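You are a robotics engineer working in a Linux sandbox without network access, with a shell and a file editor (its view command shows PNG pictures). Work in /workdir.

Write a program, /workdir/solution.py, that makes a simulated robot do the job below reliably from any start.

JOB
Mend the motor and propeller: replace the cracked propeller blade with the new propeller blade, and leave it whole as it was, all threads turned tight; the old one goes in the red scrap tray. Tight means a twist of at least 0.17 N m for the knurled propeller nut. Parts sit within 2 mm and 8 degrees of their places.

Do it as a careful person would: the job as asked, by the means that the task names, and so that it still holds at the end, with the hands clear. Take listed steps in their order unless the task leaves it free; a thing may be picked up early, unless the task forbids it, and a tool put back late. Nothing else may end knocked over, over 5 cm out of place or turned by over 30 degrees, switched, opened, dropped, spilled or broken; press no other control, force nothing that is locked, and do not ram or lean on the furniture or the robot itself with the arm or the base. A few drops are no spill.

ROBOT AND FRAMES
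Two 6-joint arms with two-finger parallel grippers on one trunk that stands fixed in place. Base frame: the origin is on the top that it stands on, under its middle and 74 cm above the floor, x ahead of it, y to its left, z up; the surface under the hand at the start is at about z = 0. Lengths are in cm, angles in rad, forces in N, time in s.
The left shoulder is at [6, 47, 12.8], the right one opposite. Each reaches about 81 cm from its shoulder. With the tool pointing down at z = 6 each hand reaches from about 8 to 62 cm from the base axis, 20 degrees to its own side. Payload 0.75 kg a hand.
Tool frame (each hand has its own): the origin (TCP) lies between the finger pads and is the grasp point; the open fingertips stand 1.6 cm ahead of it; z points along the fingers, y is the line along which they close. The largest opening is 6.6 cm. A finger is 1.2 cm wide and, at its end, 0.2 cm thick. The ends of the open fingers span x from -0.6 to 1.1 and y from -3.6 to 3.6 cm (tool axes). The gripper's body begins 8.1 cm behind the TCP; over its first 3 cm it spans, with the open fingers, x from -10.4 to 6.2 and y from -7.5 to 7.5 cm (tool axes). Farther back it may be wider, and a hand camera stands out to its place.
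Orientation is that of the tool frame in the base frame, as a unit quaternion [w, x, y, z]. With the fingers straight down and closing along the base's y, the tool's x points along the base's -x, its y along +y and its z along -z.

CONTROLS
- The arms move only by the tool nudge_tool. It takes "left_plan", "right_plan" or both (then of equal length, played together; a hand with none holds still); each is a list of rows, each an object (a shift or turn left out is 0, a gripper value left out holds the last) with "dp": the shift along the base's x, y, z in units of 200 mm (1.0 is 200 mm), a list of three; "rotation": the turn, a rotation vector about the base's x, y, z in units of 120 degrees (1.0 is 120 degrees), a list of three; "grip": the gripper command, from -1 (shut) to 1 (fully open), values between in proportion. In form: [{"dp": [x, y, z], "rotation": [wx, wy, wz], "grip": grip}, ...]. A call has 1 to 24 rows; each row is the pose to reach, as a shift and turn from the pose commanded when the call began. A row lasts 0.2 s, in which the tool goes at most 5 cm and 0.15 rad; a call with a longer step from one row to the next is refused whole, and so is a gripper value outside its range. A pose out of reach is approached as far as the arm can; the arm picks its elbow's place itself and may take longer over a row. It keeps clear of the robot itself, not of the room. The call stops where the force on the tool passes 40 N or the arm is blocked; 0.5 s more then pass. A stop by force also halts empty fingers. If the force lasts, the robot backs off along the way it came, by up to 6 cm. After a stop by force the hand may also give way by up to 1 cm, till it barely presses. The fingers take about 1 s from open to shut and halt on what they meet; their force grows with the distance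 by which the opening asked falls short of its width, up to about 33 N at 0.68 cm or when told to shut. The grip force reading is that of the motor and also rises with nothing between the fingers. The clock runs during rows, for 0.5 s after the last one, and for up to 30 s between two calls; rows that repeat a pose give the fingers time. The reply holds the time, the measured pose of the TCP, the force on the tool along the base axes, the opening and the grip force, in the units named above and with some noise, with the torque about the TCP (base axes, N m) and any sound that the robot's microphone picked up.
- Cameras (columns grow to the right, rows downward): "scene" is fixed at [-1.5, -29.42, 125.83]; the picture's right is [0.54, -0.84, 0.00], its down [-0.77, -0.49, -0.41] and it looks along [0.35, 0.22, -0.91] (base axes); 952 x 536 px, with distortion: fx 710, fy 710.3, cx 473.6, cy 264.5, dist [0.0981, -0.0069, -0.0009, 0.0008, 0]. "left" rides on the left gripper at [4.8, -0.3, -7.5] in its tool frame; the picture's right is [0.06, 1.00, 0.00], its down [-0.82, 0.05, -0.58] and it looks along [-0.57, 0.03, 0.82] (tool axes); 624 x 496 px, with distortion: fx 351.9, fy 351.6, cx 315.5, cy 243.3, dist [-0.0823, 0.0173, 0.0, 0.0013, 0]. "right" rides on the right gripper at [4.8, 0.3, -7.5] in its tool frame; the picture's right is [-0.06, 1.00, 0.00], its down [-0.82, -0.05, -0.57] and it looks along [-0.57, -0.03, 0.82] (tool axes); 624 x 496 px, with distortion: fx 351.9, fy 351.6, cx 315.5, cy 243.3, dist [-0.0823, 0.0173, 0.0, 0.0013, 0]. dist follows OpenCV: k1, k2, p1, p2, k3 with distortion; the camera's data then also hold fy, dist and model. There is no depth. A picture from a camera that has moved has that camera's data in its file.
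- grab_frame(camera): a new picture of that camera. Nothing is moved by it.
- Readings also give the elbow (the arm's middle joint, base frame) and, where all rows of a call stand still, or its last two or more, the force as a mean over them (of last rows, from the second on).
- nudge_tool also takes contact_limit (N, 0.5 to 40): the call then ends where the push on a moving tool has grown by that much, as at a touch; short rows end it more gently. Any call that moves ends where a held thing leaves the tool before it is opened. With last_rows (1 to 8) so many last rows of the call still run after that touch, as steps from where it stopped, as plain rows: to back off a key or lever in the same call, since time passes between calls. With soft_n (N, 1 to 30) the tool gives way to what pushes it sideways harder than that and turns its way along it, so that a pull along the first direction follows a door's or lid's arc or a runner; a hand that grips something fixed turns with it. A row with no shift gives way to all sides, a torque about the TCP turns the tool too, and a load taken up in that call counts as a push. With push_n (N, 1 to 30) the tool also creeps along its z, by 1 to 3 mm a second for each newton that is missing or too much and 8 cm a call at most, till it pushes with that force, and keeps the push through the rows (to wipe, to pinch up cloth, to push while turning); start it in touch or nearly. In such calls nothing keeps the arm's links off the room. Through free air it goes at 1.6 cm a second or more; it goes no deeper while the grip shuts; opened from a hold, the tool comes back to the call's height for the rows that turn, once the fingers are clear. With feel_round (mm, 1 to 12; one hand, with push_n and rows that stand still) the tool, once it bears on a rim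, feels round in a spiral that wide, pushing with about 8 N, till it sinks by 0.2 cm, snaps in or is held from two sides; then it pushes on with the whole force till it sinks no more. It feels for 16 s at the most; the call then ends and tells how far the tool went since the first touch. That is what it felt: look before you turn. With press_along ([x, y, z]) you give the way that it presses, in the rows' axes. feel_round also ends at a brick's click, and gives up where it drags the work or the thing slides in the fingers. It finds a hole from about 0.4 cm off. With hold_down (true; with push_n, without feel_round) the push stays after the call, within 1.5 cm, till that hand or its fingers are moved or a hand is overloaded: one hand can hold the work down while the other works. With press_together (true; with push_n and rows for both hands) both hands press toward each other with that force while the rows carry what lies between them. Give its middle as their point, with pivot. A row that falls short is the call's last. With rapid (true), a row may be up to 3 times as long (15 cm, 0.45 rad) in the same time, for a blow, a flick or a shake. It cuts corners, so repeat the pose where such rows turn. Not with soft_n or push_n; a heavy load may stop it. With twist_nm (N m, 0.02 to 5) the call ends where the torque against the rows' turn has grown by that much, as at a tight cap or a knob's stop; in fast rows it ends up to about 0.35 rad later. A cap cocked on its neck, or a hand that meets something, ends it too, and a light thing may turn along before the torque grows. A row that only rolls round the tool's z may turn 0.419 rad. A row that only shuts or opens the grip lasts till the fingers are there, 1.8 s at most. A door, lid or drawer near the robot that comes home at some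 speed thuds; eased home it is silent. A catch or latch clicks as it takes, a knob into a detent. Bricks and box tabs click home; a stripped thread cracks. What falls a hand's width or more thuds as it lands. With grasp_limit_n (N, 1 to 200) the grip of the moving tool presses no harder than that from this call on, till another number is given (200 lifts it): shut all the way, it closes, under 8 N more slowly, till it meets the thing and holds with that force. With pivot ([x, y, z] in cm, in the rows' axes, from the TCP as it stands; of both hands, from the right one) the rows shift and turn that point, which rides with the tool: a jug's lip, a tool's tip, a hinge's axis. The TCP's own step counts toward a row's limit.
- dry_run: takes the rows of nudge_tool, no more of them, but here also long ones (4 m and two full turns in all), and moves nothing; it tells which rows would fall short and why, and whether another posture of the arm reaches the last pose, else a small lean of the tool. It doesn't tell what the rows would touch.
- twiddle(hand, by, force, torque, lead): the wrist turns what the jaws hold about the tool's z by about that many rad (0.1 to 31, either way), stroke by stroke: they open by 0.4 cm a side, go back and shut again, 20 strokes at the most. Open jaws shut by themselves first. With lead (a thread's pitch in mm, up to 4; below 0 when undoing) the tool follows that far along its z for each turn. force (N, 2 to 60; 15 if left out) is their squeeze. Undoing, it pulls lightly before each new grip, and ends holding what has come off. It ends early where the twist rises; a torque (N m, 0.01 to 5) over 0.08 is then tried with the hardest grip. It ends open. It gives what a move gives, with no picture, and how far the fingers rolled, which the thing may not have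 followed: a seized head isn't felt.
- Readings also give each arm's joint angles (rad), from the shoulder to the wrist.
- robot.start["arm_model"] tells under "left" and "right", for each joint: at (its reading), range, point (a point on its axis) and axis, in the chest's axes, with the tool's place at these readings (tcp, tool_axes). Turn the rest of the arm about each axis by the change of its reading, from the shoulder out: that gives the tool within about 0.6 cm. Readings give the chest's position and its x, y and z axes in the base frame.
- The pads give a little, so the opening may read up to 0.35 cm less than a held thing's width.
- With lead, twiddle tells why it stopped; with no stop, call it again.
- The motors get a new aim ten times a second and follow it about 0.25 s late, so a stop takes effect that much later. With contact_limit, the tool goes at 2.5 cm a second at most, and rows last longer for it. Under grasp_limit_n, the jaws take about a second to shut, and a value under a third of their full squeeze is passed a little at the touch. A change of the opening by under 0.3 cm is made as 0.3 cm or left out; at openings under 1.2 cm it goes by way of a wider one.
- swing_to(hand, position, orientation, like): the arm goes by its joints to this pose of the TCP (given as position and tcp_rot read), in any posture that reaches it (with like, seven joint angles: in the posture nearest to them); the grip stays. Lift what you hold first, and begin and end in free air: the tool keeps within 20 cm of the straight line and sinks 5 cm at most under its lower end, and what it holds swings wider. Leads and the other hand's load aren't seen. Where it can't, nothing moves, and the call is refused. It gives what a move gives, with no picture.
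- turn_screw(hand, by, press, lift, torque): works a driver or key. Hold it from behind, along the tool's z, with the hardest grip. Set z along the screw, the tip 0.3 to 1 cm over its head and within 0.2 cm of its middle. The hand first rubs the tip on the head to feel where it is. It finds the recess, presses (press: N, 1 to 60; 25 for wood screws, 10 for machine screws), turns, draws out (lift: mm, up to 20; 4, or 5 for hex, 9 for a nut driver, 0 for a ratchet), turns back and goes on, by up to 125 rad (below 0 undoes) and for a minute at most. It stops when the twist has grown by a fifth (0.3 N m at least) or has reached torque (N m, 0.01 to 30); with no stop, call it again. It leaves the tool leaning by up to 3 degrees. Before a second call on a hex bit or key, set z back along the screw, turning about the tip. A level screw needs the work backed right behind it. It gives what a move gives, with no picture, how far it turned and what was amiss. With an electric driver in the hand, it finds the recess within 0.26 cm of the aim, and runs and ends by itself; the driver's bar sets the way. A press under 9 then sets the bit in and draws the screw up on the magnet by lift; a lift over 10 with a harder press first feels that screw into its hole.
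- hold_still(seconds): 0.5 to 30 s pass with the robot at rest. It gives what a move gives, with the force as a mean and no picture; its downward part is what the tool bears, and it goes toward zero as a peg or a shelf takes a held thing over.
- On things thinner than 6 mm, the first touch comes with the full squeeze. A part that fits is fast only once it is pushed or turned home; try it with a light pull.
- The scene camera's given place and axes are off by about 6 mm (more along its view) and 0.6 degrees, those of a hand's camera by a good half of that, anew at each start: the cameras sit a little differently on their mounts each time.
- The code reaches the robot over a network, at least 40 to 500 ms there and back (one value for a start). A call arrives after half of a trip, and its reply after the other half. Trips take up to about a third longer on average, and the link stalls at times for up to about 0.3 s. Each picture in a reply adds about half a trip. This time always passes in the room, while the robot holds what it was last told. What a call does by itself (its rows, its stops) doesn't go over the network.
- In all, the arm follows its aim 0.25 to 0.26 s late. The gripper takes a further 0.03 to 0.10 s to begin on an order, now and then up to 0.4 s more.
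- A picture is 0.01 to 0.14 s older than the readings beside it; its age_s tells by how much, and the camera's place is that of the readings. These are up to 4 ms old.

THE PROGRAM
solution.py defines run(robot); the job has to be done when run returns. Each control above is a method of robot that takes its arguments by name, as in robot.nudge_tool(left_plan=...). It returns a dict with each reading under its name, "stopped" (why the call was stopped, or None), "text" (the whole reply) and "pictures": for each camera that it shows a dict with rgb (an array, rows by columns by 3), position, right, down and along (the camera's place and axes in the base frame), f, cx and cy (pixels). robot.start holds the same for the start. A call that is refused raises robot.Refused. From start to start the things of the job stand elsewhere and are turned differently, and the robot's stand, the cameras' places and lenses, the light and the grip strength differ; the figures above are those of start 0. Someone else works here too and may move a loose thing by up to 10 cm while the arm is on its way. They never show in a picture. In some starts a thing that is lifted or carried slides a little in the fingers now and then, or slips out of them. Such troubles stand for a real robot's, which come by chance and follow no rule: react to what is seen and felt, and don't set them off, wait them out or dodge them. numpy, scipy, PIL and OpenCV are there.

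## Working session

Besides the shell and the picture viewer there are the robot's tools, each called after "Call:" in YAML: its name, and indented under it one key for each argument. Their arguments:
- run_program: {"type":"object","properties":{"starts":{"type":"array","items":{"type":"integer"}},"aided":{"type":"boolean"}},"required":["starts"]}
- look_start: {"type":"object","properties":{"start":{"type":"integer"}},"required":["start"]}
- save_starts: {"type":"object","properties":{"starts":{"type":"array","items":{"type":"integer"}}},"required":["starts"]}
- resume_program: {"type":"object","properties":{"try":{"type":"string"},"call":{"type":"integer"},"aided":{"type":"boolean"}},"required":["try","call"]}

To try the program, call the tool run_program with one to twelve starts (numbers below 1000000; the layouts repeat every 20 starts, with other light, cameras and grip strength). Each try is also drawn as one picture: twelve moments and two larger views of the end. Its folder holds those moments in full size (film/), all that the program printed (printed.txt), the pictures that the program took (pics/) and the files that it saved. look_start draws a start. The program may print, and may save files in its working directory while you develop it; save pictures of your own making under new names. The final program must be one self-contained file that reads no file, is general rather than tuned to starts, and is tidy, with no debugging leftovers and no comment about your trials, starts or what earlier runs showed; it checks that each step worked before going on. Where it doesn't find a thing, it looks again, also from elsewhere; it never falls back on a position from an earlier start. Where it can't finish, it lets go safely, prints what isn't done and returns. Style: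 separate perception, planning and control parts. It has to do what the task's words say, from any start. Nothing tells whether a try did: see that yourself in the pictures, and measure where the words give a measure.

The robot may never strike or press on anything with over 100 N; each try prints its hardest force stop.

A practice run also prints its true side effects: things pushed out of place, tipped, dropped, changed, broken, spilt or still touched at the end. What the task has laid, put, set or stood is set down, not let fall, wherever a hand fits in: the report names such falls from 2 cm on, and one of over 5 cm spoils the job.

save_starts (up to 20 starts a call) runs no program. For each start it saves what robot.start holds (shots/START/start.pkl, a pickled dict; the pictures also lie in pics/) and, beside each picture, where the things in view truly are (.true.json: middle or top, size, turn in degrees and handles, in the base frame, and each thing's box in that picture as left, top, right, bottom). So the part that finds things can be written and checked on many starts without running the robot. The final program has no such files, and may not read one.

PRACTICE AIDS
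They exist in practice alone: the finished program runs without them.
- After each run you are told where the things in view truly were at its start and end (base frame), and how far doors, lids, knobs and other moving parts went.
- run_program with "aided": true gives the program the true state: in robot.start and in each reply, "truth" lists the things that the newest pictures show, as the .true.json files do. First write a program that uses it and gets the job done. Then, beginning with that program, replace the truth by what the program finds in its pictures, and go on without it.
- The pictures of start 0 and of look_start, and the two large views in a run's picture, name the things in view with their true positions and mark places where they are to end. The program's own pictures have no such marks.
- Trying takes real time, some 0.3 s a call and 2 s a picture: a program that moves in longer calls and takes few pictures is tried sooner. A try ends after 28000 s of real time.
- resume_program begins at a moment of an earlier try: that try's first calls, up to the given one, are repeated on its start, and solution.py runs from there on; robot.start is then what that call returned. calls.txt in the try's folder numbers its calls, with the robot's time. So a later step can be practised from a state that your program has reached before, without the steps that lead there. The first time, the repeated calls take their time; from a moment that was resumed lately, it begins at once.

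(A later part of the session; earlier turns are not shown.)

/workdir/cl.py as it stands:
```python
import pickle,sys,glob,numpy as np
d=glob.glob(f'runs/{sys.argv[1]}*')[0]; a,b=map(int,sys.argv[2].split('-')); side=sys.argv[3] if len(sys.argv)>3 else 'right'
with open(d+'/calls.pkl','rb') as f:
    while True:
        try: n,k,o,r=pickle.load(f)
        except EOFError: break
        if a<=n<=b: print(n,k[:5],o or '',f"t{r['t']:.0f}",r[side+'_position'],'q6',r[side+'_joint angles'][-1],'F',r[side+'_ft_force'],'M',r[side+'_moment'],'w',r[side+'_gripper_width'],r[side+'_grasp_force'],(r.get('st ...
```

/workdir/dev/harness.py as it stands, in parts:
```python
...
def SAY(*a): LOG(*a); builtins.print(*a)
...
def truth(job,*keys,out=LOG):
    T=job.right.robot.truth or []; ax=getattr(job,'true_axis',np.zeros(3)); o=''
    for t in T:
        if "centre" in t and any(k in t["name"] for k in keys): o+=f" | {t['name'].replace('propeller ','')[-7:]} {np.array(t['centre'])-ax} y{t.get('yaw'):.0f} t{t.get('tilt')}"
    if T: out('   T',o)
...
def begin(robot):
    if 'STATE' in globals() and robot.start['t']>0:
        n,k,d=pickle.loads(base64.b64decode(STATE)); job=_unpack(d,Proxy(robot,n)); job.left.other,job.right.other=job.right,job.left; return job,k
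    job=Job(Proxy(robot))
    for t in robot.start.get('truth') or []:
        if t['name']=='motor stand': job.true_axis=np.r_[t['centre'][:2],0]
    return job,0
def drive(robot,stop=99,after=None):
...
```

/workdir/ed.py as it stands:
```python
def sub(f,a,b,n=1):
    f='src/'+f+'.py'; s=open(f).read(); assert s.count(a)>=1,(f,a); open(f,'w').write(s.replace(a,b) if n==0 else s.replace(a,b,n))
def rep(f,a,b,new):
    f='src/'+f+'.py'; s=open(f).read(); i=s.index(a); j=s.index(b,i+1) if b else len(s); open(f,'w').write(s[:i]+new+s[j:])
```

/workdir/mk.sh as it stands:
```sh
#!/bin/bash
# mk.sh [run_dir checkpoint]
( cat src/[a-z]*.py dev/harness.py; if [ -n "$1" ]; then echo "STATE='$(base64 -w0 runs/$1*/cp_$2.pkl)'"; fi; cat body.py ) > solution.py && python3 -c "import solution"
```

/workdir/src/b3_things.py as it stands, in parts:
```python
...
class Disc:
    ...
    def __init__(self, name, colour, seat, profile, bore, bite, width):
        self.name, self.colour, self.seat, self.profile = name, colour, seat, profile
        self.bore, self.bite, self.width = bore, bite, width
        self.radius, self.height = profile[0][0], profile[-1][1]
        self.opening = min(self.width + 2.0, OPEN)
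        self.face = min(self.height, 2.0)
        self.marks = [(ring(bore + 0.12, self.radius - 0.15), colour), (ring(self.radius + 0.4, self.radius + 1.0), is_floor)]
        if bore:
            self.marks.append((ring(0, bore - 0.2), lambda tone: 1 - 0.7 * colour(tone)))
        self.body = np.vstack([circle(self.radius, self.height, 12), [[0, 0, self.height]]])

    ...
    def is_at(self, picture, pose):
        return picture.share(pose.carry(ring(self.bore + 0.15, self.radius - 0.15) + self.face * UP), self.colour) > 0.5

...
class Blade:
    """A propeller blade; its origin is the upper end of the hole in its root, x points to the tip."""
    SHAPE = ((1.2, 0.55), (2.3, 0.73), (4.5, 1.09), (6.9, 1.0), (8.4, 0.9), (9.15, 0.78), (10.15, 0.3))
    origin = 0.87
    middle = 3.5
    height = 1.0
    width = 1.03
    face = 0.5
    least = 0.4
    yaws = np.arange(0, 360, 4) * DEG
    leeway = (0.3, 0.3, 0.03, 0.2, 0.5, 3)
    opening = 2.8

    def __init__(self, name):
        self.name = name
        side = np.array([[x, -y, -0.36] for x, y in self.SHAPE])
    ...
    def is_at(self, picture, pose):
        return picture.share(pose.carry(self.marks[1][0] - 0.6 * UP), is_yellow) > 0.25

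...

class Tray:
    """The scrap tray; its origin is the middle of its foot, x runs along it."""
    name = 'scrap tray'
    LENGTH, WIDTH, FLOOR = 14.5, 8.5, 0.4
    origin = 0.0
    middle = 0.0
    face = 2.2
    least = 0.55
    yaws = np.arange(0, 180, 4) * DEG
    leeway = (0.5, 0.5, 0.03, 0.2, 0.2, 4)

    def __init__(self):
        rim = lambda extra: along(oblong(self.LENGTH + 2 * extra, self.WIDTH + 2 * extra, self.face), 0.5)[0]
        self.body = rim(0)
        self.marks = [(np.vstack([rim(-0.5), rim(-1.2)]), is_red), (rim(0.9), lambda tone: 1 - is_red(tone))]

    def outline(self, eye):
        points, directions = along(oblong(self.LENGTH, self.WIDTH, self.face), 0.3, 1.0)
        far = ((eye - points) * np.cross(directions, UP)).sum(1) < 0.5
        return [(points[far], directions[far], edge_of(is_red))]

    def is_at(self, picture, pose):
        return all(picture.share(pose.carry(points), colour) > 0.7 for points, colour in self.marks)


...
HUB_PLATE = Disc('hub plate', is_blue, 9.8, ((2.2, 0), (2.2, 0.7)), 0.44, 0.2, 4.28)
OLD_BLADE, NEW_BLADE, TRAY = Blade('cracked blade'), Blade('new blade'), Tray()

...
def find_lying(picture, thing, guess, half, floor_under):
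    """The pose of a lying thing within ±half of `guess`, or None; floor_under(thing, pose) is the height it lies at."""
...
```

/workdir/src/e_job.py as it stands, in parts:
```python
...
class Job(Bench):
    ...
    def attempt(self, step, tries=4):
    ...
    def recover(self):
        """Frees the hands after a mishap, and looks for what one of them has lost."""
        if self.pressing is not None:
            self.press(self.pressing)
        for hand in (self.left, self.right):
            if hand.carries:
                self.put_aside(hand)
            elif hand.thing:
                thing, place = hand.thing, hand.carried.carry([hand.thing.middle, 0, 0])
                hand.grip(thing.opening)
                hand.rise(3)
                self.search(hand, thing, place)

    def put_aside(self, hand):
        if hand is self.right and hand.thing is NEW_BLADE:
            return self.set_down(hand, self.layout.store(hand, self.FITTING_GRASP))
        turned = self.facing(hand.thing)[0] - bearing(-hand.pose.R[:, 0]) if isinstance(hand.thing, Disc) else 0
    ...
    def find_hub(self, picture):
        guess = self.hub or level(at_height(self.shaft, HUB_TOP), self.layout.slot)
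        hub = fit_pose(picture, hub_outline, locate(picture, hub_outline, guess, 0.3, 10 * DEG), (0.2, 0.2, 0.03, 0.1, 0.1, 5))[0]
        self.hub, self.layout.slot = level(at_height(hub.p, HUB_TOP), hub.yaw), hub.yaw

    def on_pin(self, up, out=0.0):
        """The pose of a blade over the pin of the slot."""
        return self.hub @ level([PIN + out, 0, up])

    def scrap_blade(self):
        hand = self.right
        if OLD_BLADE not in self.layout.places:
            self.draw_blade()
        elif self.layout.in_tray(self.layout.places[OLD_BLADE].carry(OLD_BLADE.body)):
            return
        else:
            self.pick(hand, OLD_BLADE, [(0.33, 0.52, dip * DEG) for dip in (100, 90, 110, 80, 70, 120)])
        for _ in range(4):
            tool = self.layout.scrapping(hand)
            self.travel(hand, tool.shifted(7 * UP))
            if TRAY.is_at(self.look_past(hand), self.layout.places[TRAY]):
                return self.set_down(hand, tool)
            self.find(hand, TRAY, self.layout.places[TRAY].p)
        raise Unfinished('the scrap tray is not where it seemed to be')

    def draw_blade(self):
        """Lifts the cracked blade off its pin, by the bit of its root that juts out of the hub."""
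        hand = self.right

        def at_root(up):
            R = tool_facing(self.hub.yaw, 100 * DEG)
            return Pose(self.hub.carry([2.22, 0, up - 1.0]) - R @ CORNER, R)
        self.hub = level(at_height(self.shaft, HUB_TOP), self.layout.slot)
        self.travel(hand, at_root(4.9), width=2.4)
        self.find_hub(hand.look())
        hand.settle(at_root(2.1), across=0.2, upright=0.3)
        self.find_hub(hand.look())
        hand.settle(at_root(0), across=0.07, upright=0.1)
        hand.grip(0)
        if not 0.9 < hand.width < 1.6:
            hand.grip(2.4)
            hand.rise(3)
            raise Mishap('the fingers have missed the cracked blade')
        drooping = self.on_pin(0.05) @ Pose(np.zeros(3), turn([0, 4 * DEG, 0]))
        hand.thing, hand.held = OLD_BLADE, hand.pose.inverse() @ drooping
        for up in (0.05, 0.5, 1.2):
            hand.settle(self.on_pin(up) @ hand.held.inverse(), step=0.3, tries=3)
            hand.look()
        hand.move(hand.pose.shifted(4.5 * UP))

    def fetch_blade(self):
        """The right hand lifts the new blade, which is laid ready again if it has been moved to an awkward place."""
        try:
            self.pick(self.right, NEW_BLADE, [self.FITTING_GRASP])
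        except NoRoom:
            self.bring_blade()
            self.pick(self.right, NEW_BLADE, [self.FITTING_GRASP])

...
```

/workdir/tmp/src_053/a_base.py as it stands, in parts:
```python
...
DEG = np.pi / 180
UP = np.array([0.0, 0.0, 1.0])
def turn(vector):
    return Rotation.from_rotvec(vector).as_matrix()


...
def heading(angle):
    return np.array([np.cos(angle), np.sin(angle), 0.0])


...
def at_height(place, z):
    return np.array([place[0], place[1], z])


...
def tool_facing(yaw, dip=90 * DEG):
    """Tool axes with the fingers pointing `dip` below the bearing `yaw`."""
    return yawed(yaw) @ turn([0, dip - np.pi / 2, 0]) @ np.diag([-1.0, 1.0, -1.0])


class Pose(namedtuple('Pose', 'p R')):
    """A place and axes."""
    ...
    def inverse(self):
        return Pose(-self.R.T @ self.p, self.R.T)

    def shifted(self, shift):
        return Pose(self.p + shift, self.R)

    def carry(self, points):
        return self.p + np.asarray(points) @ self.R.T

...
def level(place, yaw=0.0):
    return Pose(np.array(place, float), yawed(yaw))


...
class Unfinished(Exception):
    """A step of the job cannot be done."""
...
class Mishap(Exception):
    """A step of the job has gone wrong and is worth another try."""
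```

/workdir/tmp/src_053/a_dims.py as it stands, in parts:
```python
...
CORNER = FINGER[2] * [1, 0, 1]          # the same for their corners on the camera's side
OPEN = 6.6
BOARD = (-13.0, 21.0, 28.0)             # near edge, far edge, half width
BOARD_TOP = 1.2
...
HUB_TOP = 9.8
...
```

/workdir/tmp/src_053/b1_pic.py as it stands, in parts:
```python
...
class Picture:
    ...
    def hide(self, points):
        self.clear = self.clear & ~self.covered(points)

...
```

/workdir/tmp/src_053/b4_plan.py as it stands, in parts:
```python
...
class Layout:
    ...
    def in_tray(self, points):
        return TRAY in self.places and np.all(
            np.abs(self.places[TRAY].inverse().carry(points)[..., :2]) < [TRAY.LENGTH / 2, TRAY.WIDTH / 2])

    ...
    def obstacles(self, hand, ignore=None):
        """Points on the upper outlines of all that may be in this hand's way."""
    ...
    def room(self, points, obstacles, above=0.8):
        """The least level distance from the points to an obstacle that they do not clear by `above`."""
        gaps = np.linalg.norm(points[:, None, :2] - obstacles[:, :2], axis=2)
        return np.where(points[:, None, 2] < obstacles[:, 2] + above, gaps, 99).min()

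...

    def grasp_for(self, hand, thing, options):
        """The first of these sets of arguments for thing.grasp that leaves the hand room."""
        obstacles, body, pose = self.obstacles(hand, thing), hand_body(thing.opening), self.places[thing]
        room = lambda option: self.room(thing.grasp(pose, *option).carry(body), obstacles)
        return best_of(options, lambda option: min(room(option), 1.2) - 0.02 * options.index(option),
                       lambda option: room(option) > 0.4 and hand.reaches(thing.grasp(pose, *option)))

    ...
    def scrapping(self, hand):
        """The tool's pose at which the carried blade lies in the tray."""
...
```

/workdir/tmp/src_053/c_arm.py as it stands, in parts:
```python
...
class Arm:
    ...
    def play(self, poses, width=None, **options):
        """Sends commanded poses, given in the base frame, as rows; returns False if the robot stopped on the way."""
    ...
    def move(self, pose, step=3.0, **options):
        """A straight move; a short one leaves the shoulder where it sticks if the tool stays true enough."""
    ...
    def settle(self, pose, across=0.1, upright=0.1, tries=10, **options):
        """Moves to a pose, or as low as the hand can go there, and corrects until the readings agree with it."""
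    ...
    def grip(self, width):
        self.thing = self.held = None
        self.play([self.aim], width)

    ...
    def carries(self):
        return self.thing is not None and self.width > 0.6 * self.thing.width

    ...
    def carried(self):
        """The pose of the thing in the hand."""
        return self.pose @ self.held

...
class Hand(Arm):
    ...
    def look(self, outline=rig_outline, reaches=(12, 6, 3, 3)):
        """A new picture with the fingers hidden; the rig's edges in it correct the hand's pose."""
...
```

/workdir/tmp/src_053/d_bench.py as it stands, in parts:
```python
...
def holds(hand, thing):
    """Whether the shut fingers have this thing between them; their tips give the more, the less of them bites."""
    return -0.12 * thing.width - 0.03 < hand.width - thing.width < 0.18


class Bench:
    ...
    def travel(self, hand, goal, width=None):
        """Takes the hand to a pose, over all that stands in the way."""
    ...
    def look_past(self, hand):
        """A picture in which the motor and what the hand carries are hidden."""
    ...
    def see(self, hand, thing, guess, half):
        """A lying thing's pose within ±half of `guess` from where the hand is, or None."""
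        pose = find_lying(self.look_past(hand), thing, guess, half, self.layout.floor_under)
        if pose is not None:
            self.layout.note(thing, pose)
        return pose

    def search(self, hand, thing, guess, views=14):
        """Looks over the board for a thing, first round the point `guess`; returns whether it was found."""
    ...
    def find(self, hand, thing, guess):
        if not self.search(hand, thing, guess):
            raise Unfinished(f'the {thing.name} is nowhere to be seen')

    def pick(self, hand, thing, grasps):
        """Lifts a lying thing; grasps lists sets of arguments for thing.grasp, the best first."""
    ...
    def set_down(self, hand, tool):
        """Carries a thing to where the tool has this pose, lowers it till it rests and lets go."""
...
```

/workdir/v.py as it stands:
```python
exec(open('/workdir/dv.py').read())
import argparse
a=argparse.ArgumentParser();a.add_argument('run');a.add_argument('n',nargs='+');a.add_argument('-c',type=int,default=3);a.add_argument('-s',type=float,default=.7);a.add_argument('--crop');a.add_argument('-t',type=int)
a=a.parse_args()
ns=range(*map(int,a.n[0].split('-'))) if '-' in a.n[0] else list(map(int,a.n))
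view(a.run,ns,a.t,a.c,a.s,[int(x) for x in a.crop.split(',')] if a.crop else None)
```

Call:
resume_program:
  try: "054_start115"
  call: 289
  aided: true

```text
start 115: the program ran to its end; ended at 570 s after 83 calls; force stops 0; side effects: motor bell is still touched; prop blade is still touched; prop blade is still touched; picture: runs/057_start115/film.png
truly, at the start (base frame, cm): black cross mount middle [33.0, -1.5, 4.8], turned -90.0 degrees; red motor bell middle [33.0, -1.5, 8.8], turned -90.0 degrees; silver drive collar middle [33.0, -1.5, 8.2], turned -90.0 degrees; grey propeller hub middle [33.0, -1.5, 9.2], turned -180.0 degrees; propeller blade middle [41.5, 16.4, 1.5], turned -90.0 degrees; propeller blade middle [36.1, -6.8, 9.3], turned -60.0 degrees; propeller blade middle [36.1, 3.8, 9.3], turned 60.0 degrees; blue hub plate middle [33.0, -1.5, 10.1], turned -90.0 degrees; white spinner back plate middle [33.0, -1.5, 10.9], turned -90.0 degrees; orange spinner middle [33.0, -1.5, 13.3], turned -90.0 degrees; cracked propeller blade middle [26.9, -1.5, 9.3], turned 180.0 degrees; red scrap tray top [38.0, -14.9, 1.6], turned -3.0 degrees; red scrap tray middle [38.0, -14.9, 2.3], turned 177.0 degrees; motor stand middle [33.0, -1.5, 3.0], turned -90.0 degrees; motor building board middle [37.0, -1.5, 0.6], turned -90.0 degrees; blue club t-shirt middle [30.1, -48.2, 5.3], its own corners (two of the hem, then the upper outer ends) [[42.1, -46.1, 5.5], [41.7, -52.6, 5.0], [33.0, -55.2, 5.1], [33.5, -41.0, 5.3]], the middle of its top edge [42.6, -48.2, 4.9], 27% lying open
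truly, at the end (base frame, cm): black cross mount middle [32.9, -1.4, 4.8], turned -90.0 degrees; red motor bell middle [32.8, -1.3, 8.8], turned 33.0 degrees; silver drive collar middle [32.9, -1.3, 8.2], turned 34.0 degrees; grey propeller hub middle [32.8, -1.3, 9.2], turned -58.0 degrees; propeller blade middle [16.2, -18.7, 0.3], turned -90.0 degrees; propeller blade middle [35.5, 4.2, 9.2], turned 64.0 degrees; propeller blade middle [26.7, -1.6, 9.2], turned -177.0 degrees; blue hub plate middle [37.3, -25.8, 1.6], turned 31.0 degrees; white spinner back plate middle [23.7, -13.6, 1.7], turned 31.0 degrees; brass washer middle [31.1, -27.3, 1.5], turned 31.0 degrees; knurled propeller nut middle [25.5, -19.9, 1.8], turned 100.0 degrees; orange spinner middle [23.7, -25.7, 3.7], turned 30.0 degrees; cracked propeller blade middle [36.2, -8.8, 1.5], turned -3.0 degrees; red scrap tray top [38.0, -14.8, 1.6], turned -3.0 degrees; motor stand middle [33.0, -1.4, 3.0], turned -90.0 degrees; motor building board middle [37.0, -1.4, 0.6], turned -90.0 degrees
22 2.25 w1.38 z9.2 y-55 t3 |w1.38 z9.4 y-55 t0 |w1.38 z10.0 y-56 t1 |w1.38 z10.7 y-55 t2 | 308
22 2.4 w1.46 z9.1 y-55 t4 |w1.43 z9.4 y-55 t2 |w1.43 z9.8 y-55 t2 |w1.43 z10.7 y-55 t2 | 340
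12 2.25 w0.0 z1.5 y-2 t5 |w0.0 z1.5 y-2 t5 |w0.0 z1.5 y-3 t5 |w0.0 z1.5 y-3 t5 | 372
```

```bash
cd /workdir && grep -n "def hide" -A14 src/b1_pic.py && python3 - <<'EOF'
exec(open('ed.py').read())
rep('e_job','    def draw_blade(self):','    def fetch_blade','''    def draw_blade(self):
        """Lifts the cracked blade off its pin by its neck; the hand leans with the twist, or the foil would roll over."""
        hand = self.right

        def at_neck(back):
            R = tool_facing(0, 100 * DEG)
            return self.hub @ Pose(np.array([2.25, 0, -0.36]), Blade.TWIST) @ Pose((back - 0.85) * UP - R @ CORNER, R)
        self.hub = level(at_height(self.shaft, HUB_TOP), self.layout.slot)
        self.travel(hand, at_neck(5.3), width=2.6)
        self.find_hub(hand.look())
        hand.settle(at_neck(2.4), across=0.2, upright=0.3)
        self.find_hub(hand.look())
        hand.settle(at_neck(0), across=0.09, upright=0.15)
        hand.grip(0)
        if not 0.9 < hand.width < 1.7:
            hand.grip(2.6)
            hand.move(at_neck(3))
            raise Mishap('the fingers have missed the cracked blade')
        drooping = self.on_pin(0.05) @ Pose(np.zeros(3), turn([0, 4 * DEG, 0]))
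        hand.thing, hand.held = OLD_BLADE, hand.pose.inverse() @ drooping
        for up in (0.05, 0.5, 1.2):
            hand.settle(self.on_pin(up) @ hand.held.inverse(), step=0.3, tries=3)
            hand.look()
        hand.move(hand.pose.shifted(4.5 * UP))
        hand.held = hand.held @ Pose(np.zeros(3), Blade.TWIST)

''')
sub('b3_things','''    origin = 0.87
''','''    TWIST = turn([22 * DEG, 0, 0])      # of the foil at its neck
    origin = 0.87
''')
sub('d_bench','''        pose = find_lying(self.look_past(hand), thing, guess, half, self.layout.floor_under)
''','''        picture, twin = self.look_past(hand), {OLD_BLADE: NEW_BLADE, NEW_BLADE: OLD_BLADE}.get(thing)
        if twin in self.layout.places:
            picture.hide(self.layout.places[twin].carry(twin.body * [1.1, 1.5, 1]))
        pose = find_lying(picture, thing, guess, half, self.layout.floor_under)
''')
EOF
cat > body.py <<'EOF'
def run(robot):
    job=drive(robot,12); h=job.right
    SAY(job.see(h,OLD_BLADE,job.layout.places[OLD_BLADE],3))
EOF
./mk.sh 054_start115 11
```

```text
55:    def hide(self, points):
56-        self.clear = self.clear & ~self.covered(points)
57-
58-    def shows(self, pixels, margin=2):
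59-        size = np.array(self.rgb.shape[1::-1]) - 1
60-        column, row = np.moveaxis(np.clip(pixels + 0.5, 0, size).astype(int), -1, 0)
61-        return np.all((pixels > margin) & (pixels < size - margin), -1) & self.clear[row, column]
62-
63-    def colours(self, pixels):
64-        pixels = pixels.astype(np.float32)
65-        return cv2.remap(self.rgb, pixels[..., 0], pixels[..., 1], cv2.INTER_LINEAR, borderMode=cv2.BORDER_REPLICATE)
66-
67-    def share(self, points, colour):
68-        """The share of these points, as far as they are in view, that has the colour."""
69-        pixels = self.project(points)[None]
```

Call:
resume_program:
  try: "054_start115"
  call: 289
  aided: true

```text
start 115: the program ran to its end; ended at 507 s after 29 calls; force stops 0; side effects: motor bell is still touched; prop blade is still touched; prop blade is still touched; picture: runs/058_start115/film.png
truly, at the start (base frame, cm): black cross mount middle [33.0, -1.5, 4.8], turned -90.0 degrees; red motor bell middle [33.0, -1.5, 8.8], turned -90.0 degrees; silver drive collar middle [33.0, -1.5, 8.2], turned -90.0 degrees; grey propeller hub middle [33.0, -1.5, 9.2], turned -180.0 degrees; propeller blade middle [41.5, 16.4, 1.5], turned -90.0 degrees; propeller blade middle [36.1, -6.8, 9.3], turned -60.0 degrees; propeller blade middle [36.1, 3.8, 9.3], turned 60.0 degrees; blue hub plate middle [33.0, -1.5, 10.1], turned -90.0 degrees; white spinner back plate middle [33.0, -1.5, 10.9], turned -90.0 degrees; orange spinner middle [33.0, -1.5, 13.3], turned -90.0 degrees; cracked propeller blade middle [26.9, -1.5, 9.3], turned 180.0 degrees; red scrap tray top [38.0, -14.9, 1.6], turned -3.0 degrees; red scrap tray middle [38.0, -14.9,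 2.3], turned 177.0 degrees; motor stand middle [33.0, -1.5, 3.0], turned -90.0 degrees; motor building board middle [37.0, -1.5, 0.6], turned -90.0 degrees; blue club t-shirt middle [30.1, -48.2, 5.3], its own corners (two of the hem, then the upper outer ends) [[42.1, -46.1, 5.5], [41.7, -52.6, 5.0], [33.0, -55.2, 5.1], [33.5, -41.0, 5.3]], the middle of its top edge [42.6, -48.2, 4.9], 27% lying open
truly, at the end (base frame, cm): black cross mount middle [32.9, -1.4, 4.8], turned -90.0 degrees; red motor bell middle [32.8, -1.3, 8.8], turned 32.0 degrees; silver drive collar middle [32.9, -1.3, 8.2], turned 32.0 degrees; grey propeller hub middle [32.8, -1.4, 9.2], turned -58.0 degrees; propeller blade middle [16.2, -18.7, 0.3], turned -90.0 degrees; propeller blade middle [35.6, 4.1, 9.2], turned 64.0 degrees; propeller blade middle [26.7, -1.4, 9.1], turned -180.0 degrees; blue hub plate middle [37.3, -25.9, 1.6], turned 31.0 degrees; white spinner back plate middle [23.7, -13.6, 1.7], turned 31.0 degrees; brass washer middle [31.1, -27.3, 1.5], turned 31.0 degrees; knurled propeller nut middle [25.5, -19.9, 1.8], turned 100.0 degrees; orange spinner middle [23.8, -25.7, 3.7], turned 30.0 degrees; cracked propeller blade middle [40.0, -14.5, 1.9], turned 4.0 degrees; red scrap tray top [38.5, -14.9, 1.6], turned -3.0 degrees; red scrap tray middle [38.5, -14.9, 2.3], turned 177.0 degrees; motor stand middle [33.0, -1.4, 3.0], turned -90.0 degrees
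END #317 t507 p7
Pose(p=array([  2.02, -13.37,   2.47]), R=array([[ 1.  , -0.06,  0.  ],
       [ 0.06,  1.  ,  0.  ],
       [ 0.  ,  0.  ,  1.  ]]))
```

```bash
cd /workdir && cat runs/058_start115/log.txt | cut -c1-200; python3 cl.py 058_start115 296-318 | cut -c1-130; python3 v.py 058 290-320 -t 115 -c 4 -s 0.5
```

```text
[11] scrap the cracked blade #289 t0 p0
   292 hub [-0.07  0.08  9.8 ] -57.82
   294 hub [-0.09  0.07  9.8 ] -58.16
   299 grip r 1.4
   314 UNSETTLED [0.11 0.2  0.3 ] [0.8 1.3 9.9]
   315 ease False err [0.12 0.2  2.59] push 9.86 thing [  0.61 -13.01   3.55]
END #317 t507 p7
   318 see cracked blade 3 (array([  2.02, -13.37,   2.47]), 4)
Pose(p=array([  2.02, -13.37,   2.47]), R=array([[ 1.  , -0.06,  0.  ],
       [ 0.06,  1.  ,  0.  ],
       [ 0.  ,  0.  ,  1.  ]]))
296 nudge  t480 [34.26, -3.82, 10.57] q6 2.005 F [2.1, 2.2, -0.5] M [0.11, -0.04, 0.03] w 2.57 0.0 
297 nudge  t482 [34.25, -3.81, 10.5] q6 2.025 F [3.6, 3.7, 0.9] M [-0.08, 0.11, -0.02] w 2.57 0.0 
298 nudge  t483 [34.19, -3.87, 10.36] q6 2.019 F [2.2, 4.0, 0.4] M [-0.09, 0.05, 0.03] w 2.57 0.0 
299 nudge  t484 [34.2, -3.89, 10.36] q6 2.019 F [2.5, 4.6, 0.9] M [-0.12, 0.1, -0.02] w 1.4 33.0 
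300 nudge  t485 [34.08, -3.93, 10.46] q6 2.091 F [-2.6, -4.3, 0.5] M [0.21, -0.04, -0.07] w 1.4 33.1 
302 nudge  t487 [34.03, -3.91, 10.65] q6 2.091 F [0.3, -0.3, -4.2] M [0.16, -0.09, -0.12] w 1.4 32.7 
303 nudge  t489 [34.04, -3.91, 10.77] q6 2.087 F [-2.0, -1.9, -5.2] M [0.08, -0.14, -0.06] w 1.4 33.4 
304 nudge  t490 [34.04, -3.88, 10.83] q6 2.086 F [-1.8, -2.0, -5.2] M [0.11, -0.13, -0.04] w 1.4 33.3 
306 nudge  t492 [34.07, -3.87, 11.58] q6 2.082 F [-0.1, 2.3, -4.1] M [0.03, -0.04, 0.03] w 0.73 33.1 
308 nudge  t494 [34.09, -3.94, 16.0] q6 2.059 F [0.0, 0.9, -4.3] M [0.09, -0.12, 0.02] w 0.7 32.8 
309 nudge  t498 [35.24, -14.12, 13.51] q6 0.785 F [-5.9, -5.5, -1.5] M [0.1, -0.12, -0.02] w 0.7 33.2 
310 nudge  t499 [35.31, -13.75, 10.59] q6 0.771 F [-0.4, 0.3, 5.6] M [-0.12, 0.02, 0.01] w 0.7 32.9 
312 nudge  t501 [35.33, -13.91, 5.65] q6 0.759 F [-0.4, 0.1, 4.2] M [-0.1, 0.03, 0.02] w 0.73 33.1 
314 nudge  t503 [35.37, -14.02, 3.95] q6 0.752 F [0.8, 1.3, 9.9] M [-0.08, 0.09, -0.02] w 0.7 33.1 
315 nudge  t504 [35.38, -14.02, 3.94] q6 0.754 F [-3.2, -0.9, 11.6] M [-0.03, 0.02, 0.01] w 0.7 33.0 
316 nudge  t505 [35.36, -14.35, 3.26] q6 0.757 F [-2.0, -1.7, 1.7] M [0.02, -0.07, -0.03] w 2.81 0.0 
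317 nudge  t507 [35.21, -14.72, 5.57] q6 0.759 F [-0.9, 0.8, -4.1] M [0.13, -0.1, -0.01] w 2.81 0.1 
```

View /workdir/tmp/m.png

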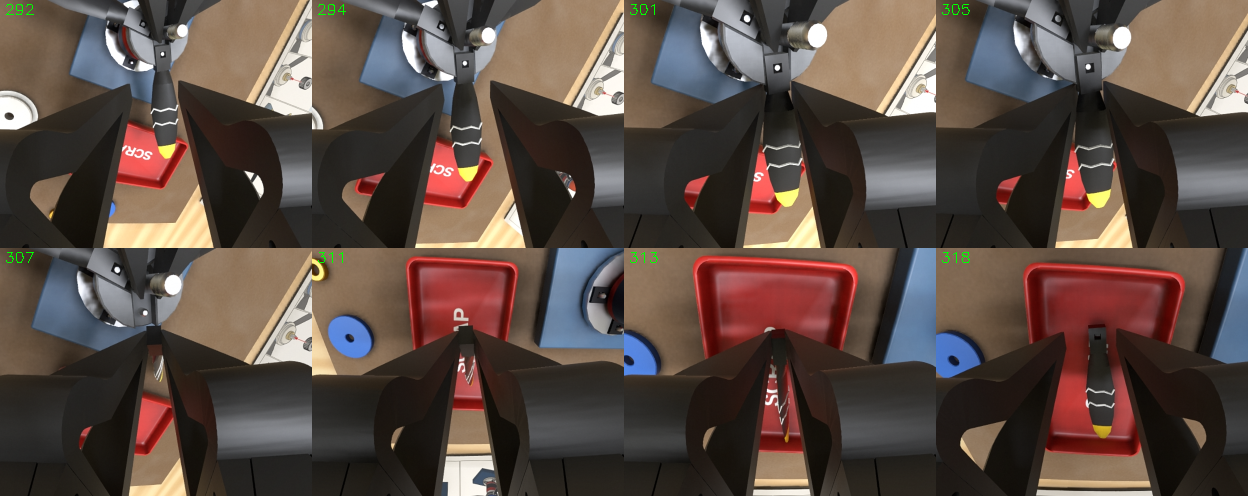

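```bash
cd /workdir && sed -n 67,250p src/b1_pic.py | grep -n "^def \|^    def " | head -50 && grep -n "def is_floor" -B22 -A8 src/b1_pic.py
```

```text
1:    def share(self, points, colour):
7:    def plan_view(self, middle, half, cell):
14:    def seek(self, pixels, normals, reach, test):
34:def is_board(tone):
38:def is_blue(tone):
42:def is_grey(tone):
46:def is_black(tone):
51:def is_white(tone):
55:def is_steel(tone):
59:def is_orange(tone):
63:def is_red(tone):
67:def is_floor(tone):
74:def is_brass(tone):
78:def is_yellow(tone):
83:def edge_of(colour):
87:def any_edge(inner, outer):
91:def darker_edge(inner, outer):
95:def lighter_edge(inner, outer):
99:def red_edge(inner, outer):
103:def board_edge(inner, outer):
107:def stand_edge(inner, outer):
111:def finger_edge(inner, outer):
115:def along(corners, spacing, spare=0.0):
126:def oblong(length, width, z, x=0.0):
130:def circle(radius, z, count=48):
135:def silhouette(profile, eye, spacing):
145:def fit_outline(picture, outline, camera, unknowns, reaches):
111-
112-def is_black(tone):
113-    """A blade's dark grey, which loses its hue in deep shade."""
114-    return np.maximum(is_grey(tone), ramp(tone[2], -0.8, -1.1) * ramp(tone[1] - tone[0], -0.1, 0.05))
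115-
116-
117-def is_white(tone):
118-    return is_grey(tone) * ramp(tone[2], -0.1, 0.25)
119-
120-
121-def is_steel(tone):
122-    return np.maximum(is_grey(tone), ramp(tone[2], 0.3, 0.6) * ramp(np.hypot(tone[0], tone[1]), 0.5, 0.4))
123-
124-
125-def is_orange(tone):
126-    return ramp(tone[0], 0.25, 0.45) * ramp(tone[0] + tone[1], 0.6, 0.4)
127-
128-
129-def is_red(tone):
130-    return ramp(tone[0], 0.25, 0.4) * ramp(tone[0] + tone[1], 0.35, 0.55)
131-
132-
133:def is_floor(tone):
134-    """Board, table or tray, in shade or in glare."""
135-    brown = ramp(np.hypot(tone[0], tone[1]), 0.22, 0.14) * ramp(tone[2], -1.5, -1.2)
136-    glaring = ramp(np.hypot(tone[0] + 0.15, tone[1]), 0.22, 0.14) * ramp(tone[2], 0.3, 0.45)
137-    return np.maximum.reduce([brown, glaring, is_red(tone)])
138-
139-
140-def is_brass(tone):
141-    return ramp(tone[1], -0.2, -0.4) * ramp(tone[0], 0.4, 0.25)
```

```bash
cd /workdir && python3 - <<'EOF'
exec(open('ed.py').read())
sub('b3_things','''class Tray:
''','''class BladeEnd(Blade):
    """The outer end of a blade, which rests on the floor even where the root has come to lie on something."""
    ROOT = level([-8.55, 0, 0])         # where the blade's own origin is if it lies flat
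    middle = 0.0
    height = 2.0
    width = 1.8
    least = 0.5
    opening = 3.8

    def __init__(self):
        super().__init__('end of the blade')
        self.body = self.ROOT.carry(self.body)
        self.marks = [(self.ROOT.carry(points[points[:, 0] > 6.8]), colour) for points, colour in self.marks]

    def outline(self, eye):
        return [(self.ROOT.carry(points[points[:, 0] > 6.8]), directions[points[:, 0] > 6.8], test)
                for points, directions, test in super().outline(eye)[-2:]]


class Tray:
''')
sub('b3_things',"OLD_BLADE, NEW_BLADE, TRAY = Blade('cracked blade'), Blade('new blade'), Tray()","OLD_BLADE, NEW_BLADE, BLADE_END, TRAY = Blade('cracked blade'), Blade('new blade'), BladeEnd(), Tray()")
sub('d_bench','''        picture, twin = self.look_past(hand), {OLD_BLADE: NEW_BLADE, NEW_BLADE: OLD_BLADE}.get(thing)
        if twin in self.layout.places:
            picture.hide(self.layout.places[twin].carry(twin.body * [1.1, 1.5, 1]))
''','''        picture = self.look_past(hand)
        for twin in self.layout.places.keys() & {OLD_BLADE, NEW_BLADE} - {thing}:
            picture.hide(self.layout.places[twin].carry(twin.body * [1.1, 1.5, 1]))
''')
sub('c_arm','self.width > 0.6 * self.thing.width','self.width > 0.12')
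sub('b4_plan','''    def grasp_for(self, hand, thing, options):
''','''    def lies_free(self, hand, thing):
        """Whether a thing is known to lie in the tray, or clear of all that it could be leaning on."""
        body = self.places[thing].carry(thing.body) if thing in self.places else None
        return body is not None and (self.in_tray(body) or self.room(body - 2 * UP, self.obstacles(hand, thing)) > 1.2)

    def grasp_for(self, hand, thing, options):
''')
sub('e_job','''                self.search(hand, thing, place)

    def put_aside(self, hand):
        if hand is self.right and hand.thing is NEW_BLADE:
''','''                self.retrieve(hand, thing, place)

    def retrieve(self, hand, thing, place):
        """Looks for a lost thing; a blade that does not lie free is lifted by its outer end and laid down anew."""
        self.search(hand, thing, place)
        if thing in (OLD_BLADE, NEW_BLADE) and not self.layout.lies_free(hand, thing):
            self.layout.places.pop(thing, None)
            if not self.search(hand, BLADE_END, place, views=6):
                return self.search(hand, thing, place)
            self.pick(hand, BLADE_END, [(0, 0.85, dip * DEG) for dip in (100, 110, 90, 120, 80)])
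            hand.thing, hand.held = thing, hand.held @ BLADE_END.ROOT
            hand.move(hand.pose.shifted(5 * heading(hand.carried.yaw)), step=1.0)
            self.put_aside(hand)

    def put_aside(self, hand):
        if hand.thing is OLD_BLADE:
            return self.lay_in_tray()
        if hand is self.right and hand.thing is NEW_BLADE:
''')
rep('e_job','    def scrap_blade(self):','    def draw_blade','''    def scrap_blade(self):
        hand, places = self.right, self.layout.places
        scrapped = lambda: self.layout.in_tray(places[OLD_BLADE].carry(OLD_BLADE.body))
        if OLD_BLADE not in places:
            self.draw_blade()
        elif not scrapped():
            self.pick(hand, OLD_BLADE, [(0.33, 0.52, dip * DEG) for dip in (100, 90, 110, 80, 70, 120)])
        if hand.thing:
            self.lay_in_tray()
        if self.see(hand, OLD_BLADE, places[OLD_BLADE], 3) is None:
            self.retrieve(hand, OLD_BLADE, places[OLD_BLADE].p)
        if OLD_BLADE in places and not scrapped():
            raise Mishap('the cracked blade does not lie in the tray')

    def lay_in_tray(self):
        hand = self.right
        for _ in range(4):
            tool = self.layout.scrapping(hand)
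            self.travel(hand, tool.shifted(7 * UP))
            if TRAY.is_at(self.look_past(hand), self.layout.places[TRAY]):
                return self.set_down(hand, tool)
            self.find(hand, TRAY, self.layout.places[TRAY].p)
        raise Unfinished('the scrap tray is not where it seemed to be')

''')
EOF
cat > body.py <<'EOF'
def run(robot):
    job,k=begin(robot); h=job.right; job.true_axis=np.array([33,-1.5,0]); rng=np.random.default_rng(1)
    job.draw_blade(); h.held=h.held@Pose(np.zeros(3),Blade.TWIST.T)
    for up,out,yaw in ((1.4,0,0),(4.5,2.5,0),(1.6,1.3,0),(5,0,-20),(5,4,-30)):
        job.travel(h,job.on_pin(5,out)@level([0,0,0],yaw*DEG)@h.held.inverse()); h.look()
        h.settle(job.on_pin(up,out)@level([0,0,0],yaw*DEG)@h.held.inverse(),across=.2,upright=.2)
        try: h.play([h.aim],2.0); h.play([h.aim],0)
        except Mishap: pass
        SAY('drop',up,out,yaw,h.robot.n); h.width=0; job.layout.places.pop(OLD_BLADE,None)
        h.look(); truth(job,'cracked',out=SAY)
        try:
            job.attempt(job.recover); job.attempt(job.scrap_blade); truth(job,'blade',out=SAY)
        except Exception as e:
            SAY('FAILED',h.robot.n,repr(e),'|'.join(f'{f.name}:{f.lineno}' for f in traceback.extract_tb(e.__traceback__))); return
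        job.pick(h,OLD_BLADE,[(0.33, 0.52, dip * DEG) for dip in (100, 90, 110, 80, 70, 120)])
EOF
grep "\[11\]" runs/054_start111/log.txt runs/054_start112/log.txt runs/052_start10[0-3]/log.txt; ./mk.sh 052_start100 11
```

```text
runs/054_start111/log.txt:[11] scrap the cracked blade #279 t373 p31
runs/054_start112/log.txt:[11] scrap the cracked blade #278 t388 p33
runs/052_start100/log.txt:[11] scrap the cracked blade #308 t422 p35
runs/052_start101/log.txt:[11] scrap the cracked blade #297 t383 p31
runs/052_start102/log.txt:[11] scrap the cracked blade #277 t388 p31
runs/052_start103/log.txt:[11] scrap the cracked blade #294 t401 p31
```

Call:
resume_program:
  try: "052_start100"
  call: 308
  aided: true

```text
start 100: the program ran to its end; ended at 505 s after 70 calls; force stops 0; side effects: motor bell is still touched; prop blade is still touched; picture: runs/059_start100/film.png
truly, at the start (base frame, cm): black cross mount middle [33.0, -1.5, 4.8], turned -90.0 degrees; red motor bell middle [33.0, -1.5, 8.8], turned -90.0 degrees; silver drive collar middle [33.0, -1.5, 8.2], turned -90.0 degrees; grey propeller hub middle [33.0, -1.5, 9.2], turned -180.0 degrees; propeller blade middle [41.5, 16.4, 1.5], turned -90.0 degrees; propeller blade middle [36.1, -6.8, 9.3], turned -60.0 degrees; propeller blade middle [36.1, 3.8, 9.3], turned 60.0 degrees; white spinner back plate middle [33.0, -1.5, 10.9], turned -90.0 degrees; orange spinner middle [33.0, -1.5, 13.3], turned -90.0 degrees; cracked propeller blade middle [26.9, -1.5, 9.3], turned -180.0 degrees; red scrap tray top [45.5, -20.5, 1.6], turned 90.0 degrees; motor stand middle [33.0, -1.5, 3.0], turned -90.0 degrees; motor building board middle [37.0, -1.5, 0.6], turned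 -90.0 degrees; red scrap tray middle [45.5, -20.5, 2.3], turned -90.0 degrees; motor leaflet middle [66.6, 1.0, 13.3], turned -89.0 degrees; blue club t-shirt middle [30.1, -48.2, 5.3], its own corners (two of the hem, then the upper outer ends) [[42.1, -46.1, 5.5], [41.7, -52.6, 5.0], [33.0, -55.2, 5.1], [33.5, -41.0, 5.3]], the middle of its top edge [42.6, -48.2, 4.9], 27% lying open
truly, at the end (base frame, cm): black cross mount middle [32.9, -1.4, 4.8], turned -90.0 degrees; red motor bell middle [32.8, -1.3, 8.8], turned 32.0 degrees; silver drive collar middle [32.9, -1.3, 8.2], turned 37.0 degrees; grey propeller hub middle [32.8, -1.2, 9.2], turned -25.0 degrees; propeller blade middle [16.3, -20.5, 0.3], turned -91.0 degrees; propeller blade middle [32.0, 4.9, 9.1], turned 98.0 degrees; propeller blade middle [27.9, -4.9, 9.0], turned -142.0 degrees; blue hub plate middle [23.4, -14.0, 1.6], turned 31.0 degrees; white spinner back plate middle [31.8, -20.5, 1.7], turned 31.0 degrees; brass washer middle [31.2, -27.3, 1.5], turned 31.0 degrees; knurled propeller nut middle [25.6, -19.9, 1.8], turned 104.0 degrees; orange spinner middle [23.7, -25.6, 3.7], turned 30.0 degrees; cracked propeller blade middle [37.9, -9.0, 2.4], turned -102.0 degrees; red scrap tray top [45.5, -20.4, 1.6], turned 90.0 degrees; motor stand middle [32.9, -1.4, 3.0], turned -90.0 degrees; motor building board middle [37.0, -1.4, 0.6], turned -90.0 degrees
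drop 1.4 0 0 333
   T  | d blade [ 3.8 -7.   2.9] y-94 t26
   lost cracked blade [ 0.88 -1.13 10.78] 0 # 334
FAILED 378 NoRoom('there is no room for the hand') run:2001|attempt:1356|_rec2:1987|recover:1373|retrieve:1382|pick:1263|grasp_for:791|best_of:732
```

```bash
cd /workdir && cat runs/059_start100/log.txt | cut -c1-170; python3 v.py 059 320-380 -t 100 -c 5 -s 0.42
```

```text
   311 hub [-0.09  0.03  9.8 ] -58.31
   314 hub [-0.01  0.02  9.8 ] -58.51
   317 grip r 1.44
drop 1.4 0 0 333
   T  | d blade [ 3.8 -7.   2.9] y-94 t26
   lost cracked blade [ 0.88 -1.13 10.78] 0 # 334
   335 bear 12 [ 2.3 -3.6 13.6]
     spot cracked blade 0.66 [ 5.   -2.25  2.07]
   340 see cracked blade 20 (array([ 5.71, -2.42,  2.07]), -104)
   342 see end of the blade 20 (array([  3.8 , -10.18,   2.07]), -111)
   345 see end of the blade 3 (array([  3.61, -10.95,   2.07]), -93)
   349 see end of the blade 3 (array([  3.65, -11.06,   2.07]), -97)
   351 see end of the blade 1 (array([  3.62, -11.16,   2.06]), -99)
   356 ease False err [-0.08 -0.06  1.39] push 5.48 pinch [  3.53 -11.22   1.4 ]
   356 floor [ 0.   -0.    0.06]
   367 grip r 0.15
     spot end of the blade 0.07 [  4.21 -10.     2.07]
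   371 see end of the blade 3 None
     spot end of the blade 0.09 [  5.28 -10.84   2.07]
   374 see end of the blade 20 None
     spot end of the blade 0.05 [  4.85 -10.01   2.07]
   376 see end of the blade 20 None
   378 see end of the blade 20 (array([-6.06, -1.56,  2.07]), -121)
FAILED 378 NoRoom('there is no room for the hand') run:2001|attempt:1356|_rec2:1987|recover:1373|retrieve:1382|pick:1263|grasp_for:791|best_of:732
```

View /workdir/tmp/m.png

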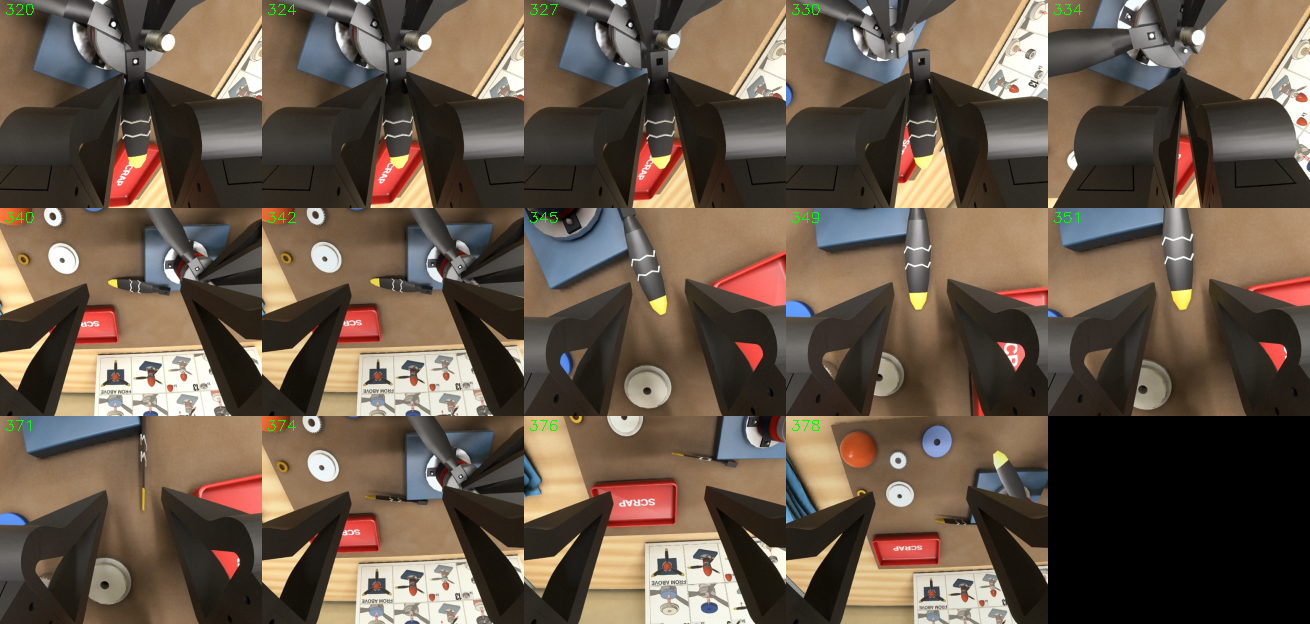

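```bash
cd /workdir && python3 - <<'EOF'
exec(open('ed.py').read())
sub('d_bench','''    """Whether the shut fingers have this thing between them; their tips give the more, the less of them bites."""
    return -0.12 * thing.width - 0.03 < hand.width - thing.width < 0.18
''','''    """Whether the shut fingers have this thing between them."""
    return thing.narrowest < hand.width < thing.width + 0.18
''')
sub('b3_things','''        self.opening = min(self.width + 2.0, OPEN)
''','''        self.narrowest, self.opening = 0.88 * width - 0.03, min(width + 2.0, OPEN)
''')
sub('b3_things','''    width = 1.03
''','''    narrowest, width = 0.88, 1.03
''')
sub('b3_things','''    width = 1.8
''','''    narrowest, width = EMPTY, 1.8       # the foil may roll onto its edge
''')
sub('c_arm','self.width > 0.12','self.width > EMPTY')
sub('a_dims','''OPEN = 6.6
''','''EMPTY, OPEN = 0.07, 6.6                 # the fingers' openings with nothing between them
''')
s=open('body.py').read()
s=s.replace("try: h.play([h.aim],2.0); h.play([h.aim],0)\n        except Mishap: pass","h.play([h.aim]*3,2.4)")
s=s.replace("h.width=0; job.layout.places.pop(OLD_BLADE,None)\n        h.look();","job.layout.places.pop(OLD_BLADE,None)\n        h.look(); h.width=0;")
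open('body.py','w').write(s)
EOF
./mk.sh 052_start100 11
```

```text
(no output)
```

Call:
resume_program:
  try: "052_start100"
  call: 308
  aided: true

```text
start 100: the program ran to its end; ended at 535 s after 75 calls; force stops 0; side effects: motor bell is still touched; prop blade is still touched; picture: runs/060_start100/film.png
truly, at the start (base frame, cm): black cross mount middle [33.0, -1.5, 4.8], turned -90.0 degrees; red motor bell middle [33.0, -1.5, 8.8], turned -90.0 degrees; silver drive collar middle [33.0, -1.5, 8.2], turned -90.0 degrees; grey propeller hub middle [33.0, -1.5, 9.2], turned -180.0 degrees; propeller blade middle [41.5, 16.4, 1.5], turned -90.0 degrees; propeller blade middle [36.1, -6.8, 9.3], turned -60.0 degrees; propeller blade middle [36.1, 3.8, 9.3], turned 60.0 degrees; white spinner back plate middle [33.0, -1.5, 10.9], turned -90.0 degrees; orange spinner middle [33.0, -1.5, 13.3], turned -90.0 degrees; cracked propeller blade middle [26.9, -1.5, 9.3], turned -180.0 degrees; red scrap tray top [45.5, -20.5, 1.6], turned 90.0 degrees; motor stand middle [33.0, -1.5, 3.0], turned -90.0 degrees; motor building board middle [37.0, -1.5, 0.6], turned -90.0 degrees; red scrap tray middle [45.5, -20.5, 2.3], turned -90.0 degrees; motor leaflet middle [66.6, 1.0, 13.3], turned -89.0 degrees; blue club t-shirt middle [30.1, -48.2, 5.3], its own corners (two of the hem, then the upper outer ends) [[42.1, -46.1, 5.5], [41.7, -52.6, 5.0], [33.0, -55.2, 5.1], [33.5, -41.0, 5.3]], the middle of its top edge [42.6, -48.2, 4.9], 27% lying open
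truly, at the end (base frame, cm): black cross mount middle [32.9, -1.4, 4.8], turned -90.0 degrees; red motor bell middle [32.8, -1.2, 8.8], turned 32.0 degrees; silver drive collar middle [32.8, -1.3, 8.2], turned 30.0 degrees; grey propeller hub middle [32.8, -1.2, 9.2], turned -58.0 degrees; propeller blade middle [16.3, -20.5, 0.3], turned -91.0 degrees; propeller blade middle [35.5, 4.3, 9.1], turned 65.0 degrees; propeller blade middle [26.7, -1.6, 9.1], turned -175.0 degrees; blue hub plate middle [23.4, -13.9, 1.6], turned 31.0 degrees; white spinner back plate middle [31.8, -20.5, 1.7], turned 31.0 degrees; brass washer middle [31.2, -27.3, 1.5], turned 31.0 degrees; knurled propeller nut middle [25.6, -19.9, 1.8], turned 104.0 degrees; orange spinner middle [23.7, -25.6, 3.7], turned 30.0 degrees; cracked propeller blade middle [33.6, -7.3, 3.2], turned -21.0 degrees; red scrap tray top [45.5, -20.4, 1.6], turned 90.0 degrees; motor stand middle [32.9, -1.4, 3.0], turned -90.0 degrees; motor building board middle [37.0, -1.4, 0.6], turned -90.0 degrees
drop 1.4 0 0 336
   T  | d blade [ 3.2 -4.6  5.4] y-51 t52
   lost cracked blade [ 0.97 -1.13 11.31] 0 # 337
Trying again: the cracked blade does not lie in the tray.
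FAILED 383 NoRoom('there is no room for the hand') run:2000|attempt:1356|scrap_blade:1659|pick:1263|grasp_for:791|best_of:732
```

```bash
cd /workdir && cat runs/060_start100/log.txt | cut -c1-170; python3 v.py 060 337-385 -t 100 -c 5 -s 0.42
```

```text
   311 hub [-0.09  0.04  9.8 ] -58.53
   313 hub [-0.    0.03  9.8 ] -58.46
   320 grip r 1.44
drop 1.4 0 0 336
   T  | d blade [ 3.2 -4.6  5.4] y-51 t52
   lost cracked blade [ 0.97 -1.13 11.31] 0 # 337
   338 bear 12 [ 3.2 -6.9 13.2]
   347 ease False err [-0.08  0.    2.37] push 4.27 thing [ 11.21 -24.31   3.34]
   T  | blade [-16.7 -19.    0.3] y-91 t5 | blade [2.6 5.7 9.1] y64 t4 | blade [-6.3 -0.2  9.1] y-176 t4 | b plate [ -9.6 -12.5   1.6] y31 t0 | k plate [ -1.2 -19.    1.7
     spot cracked blade 0.0 [  8.71 -25.81   2.47]
     spot cracked blade 0.0 [  6.96 -25.81   2.07]
   350 see cracked blade 3 None
     spot cracked blade 0.0 None
   352 see cracked blade 20 None
     spot cracked blade 0.01 [ -7.75 -41.25   0.87]
   354 see cracked blade 20 None
     spot cracked blade 0.42 [ -2.25 -16.5    2.07]
   356 see cracked blade 20 (array([ -2.39, -16.58,   2.07]), -89)
     spot end of the blade 0.0 [  5.92 -40.23   2.47]
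     spot end of the blade 0.0 [  7.85 -41.9    0.87]
   358 see end of the blade 20 None
     spot end of the blade 0.17 [ -1.02 -49.24   0.87]
   360 see end of the blade 20 None
     spot end of the blade 0.25 [ -1.72 -26.03   2.07]
   362 see end of the blade 20 None
   364 jump [ 0.35  0.04 -0.36] [1.  0.6]
     spot end of the blade 0.12 [ 3.71 -6.23  2.07]
   364 see end of the blade 20 None
     spot end of the blade 0.0 None
   366 see end of the blade 20 None
     spot end of the blade 0.0 None
   368 see end of the blade 20 None
     spot cracked blade 0.0 None
   370 see cracked blade 20 None
     spot cracked blade 0.01 [ -8.25 -41.75   0.87]
   372 see cracked blade 20 None
     spot cracked blade 0.4 [ -2.   -16.     2.07]
   374 see cracked blade 20 (array([ -1.41, -16.43,   2.07]), -94)
Trying again: the cracked blade does not lie in the tray.
   375 bear 12 [ 0.5 -4.3 14. ]
   T  | blade [-16.7 -19.    0.3] y-91 t5 | blade [2.5 5.7 9.1] y65 t4 | blade [-6.3 -0.2  9.1] y-175 t4 | b plate [ -9.6 -12.5   1.6] y31 t0 | k plate [ -1.2 -19.    1.7
     spot cracked blade 0.18 [ -1.16 -16.68   2.07]
   378 see cracked blade 3 None
     spot cracked blade 0.37 [ -2.   -17.     2.07]
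   381 see cracked blade 20 None
     spot cracked blade 0.42 [ -2.   -16.5    2.07]
   383 see cracked blade 20 (array([ -2.13, -16.85,   2.07]), -88)
FAILED 383 NoRoom('there is no room for the hand') run:2000|attempt:1356|scrap_blade:1659|pick:1263|grasp_for:791|best_of:732
```

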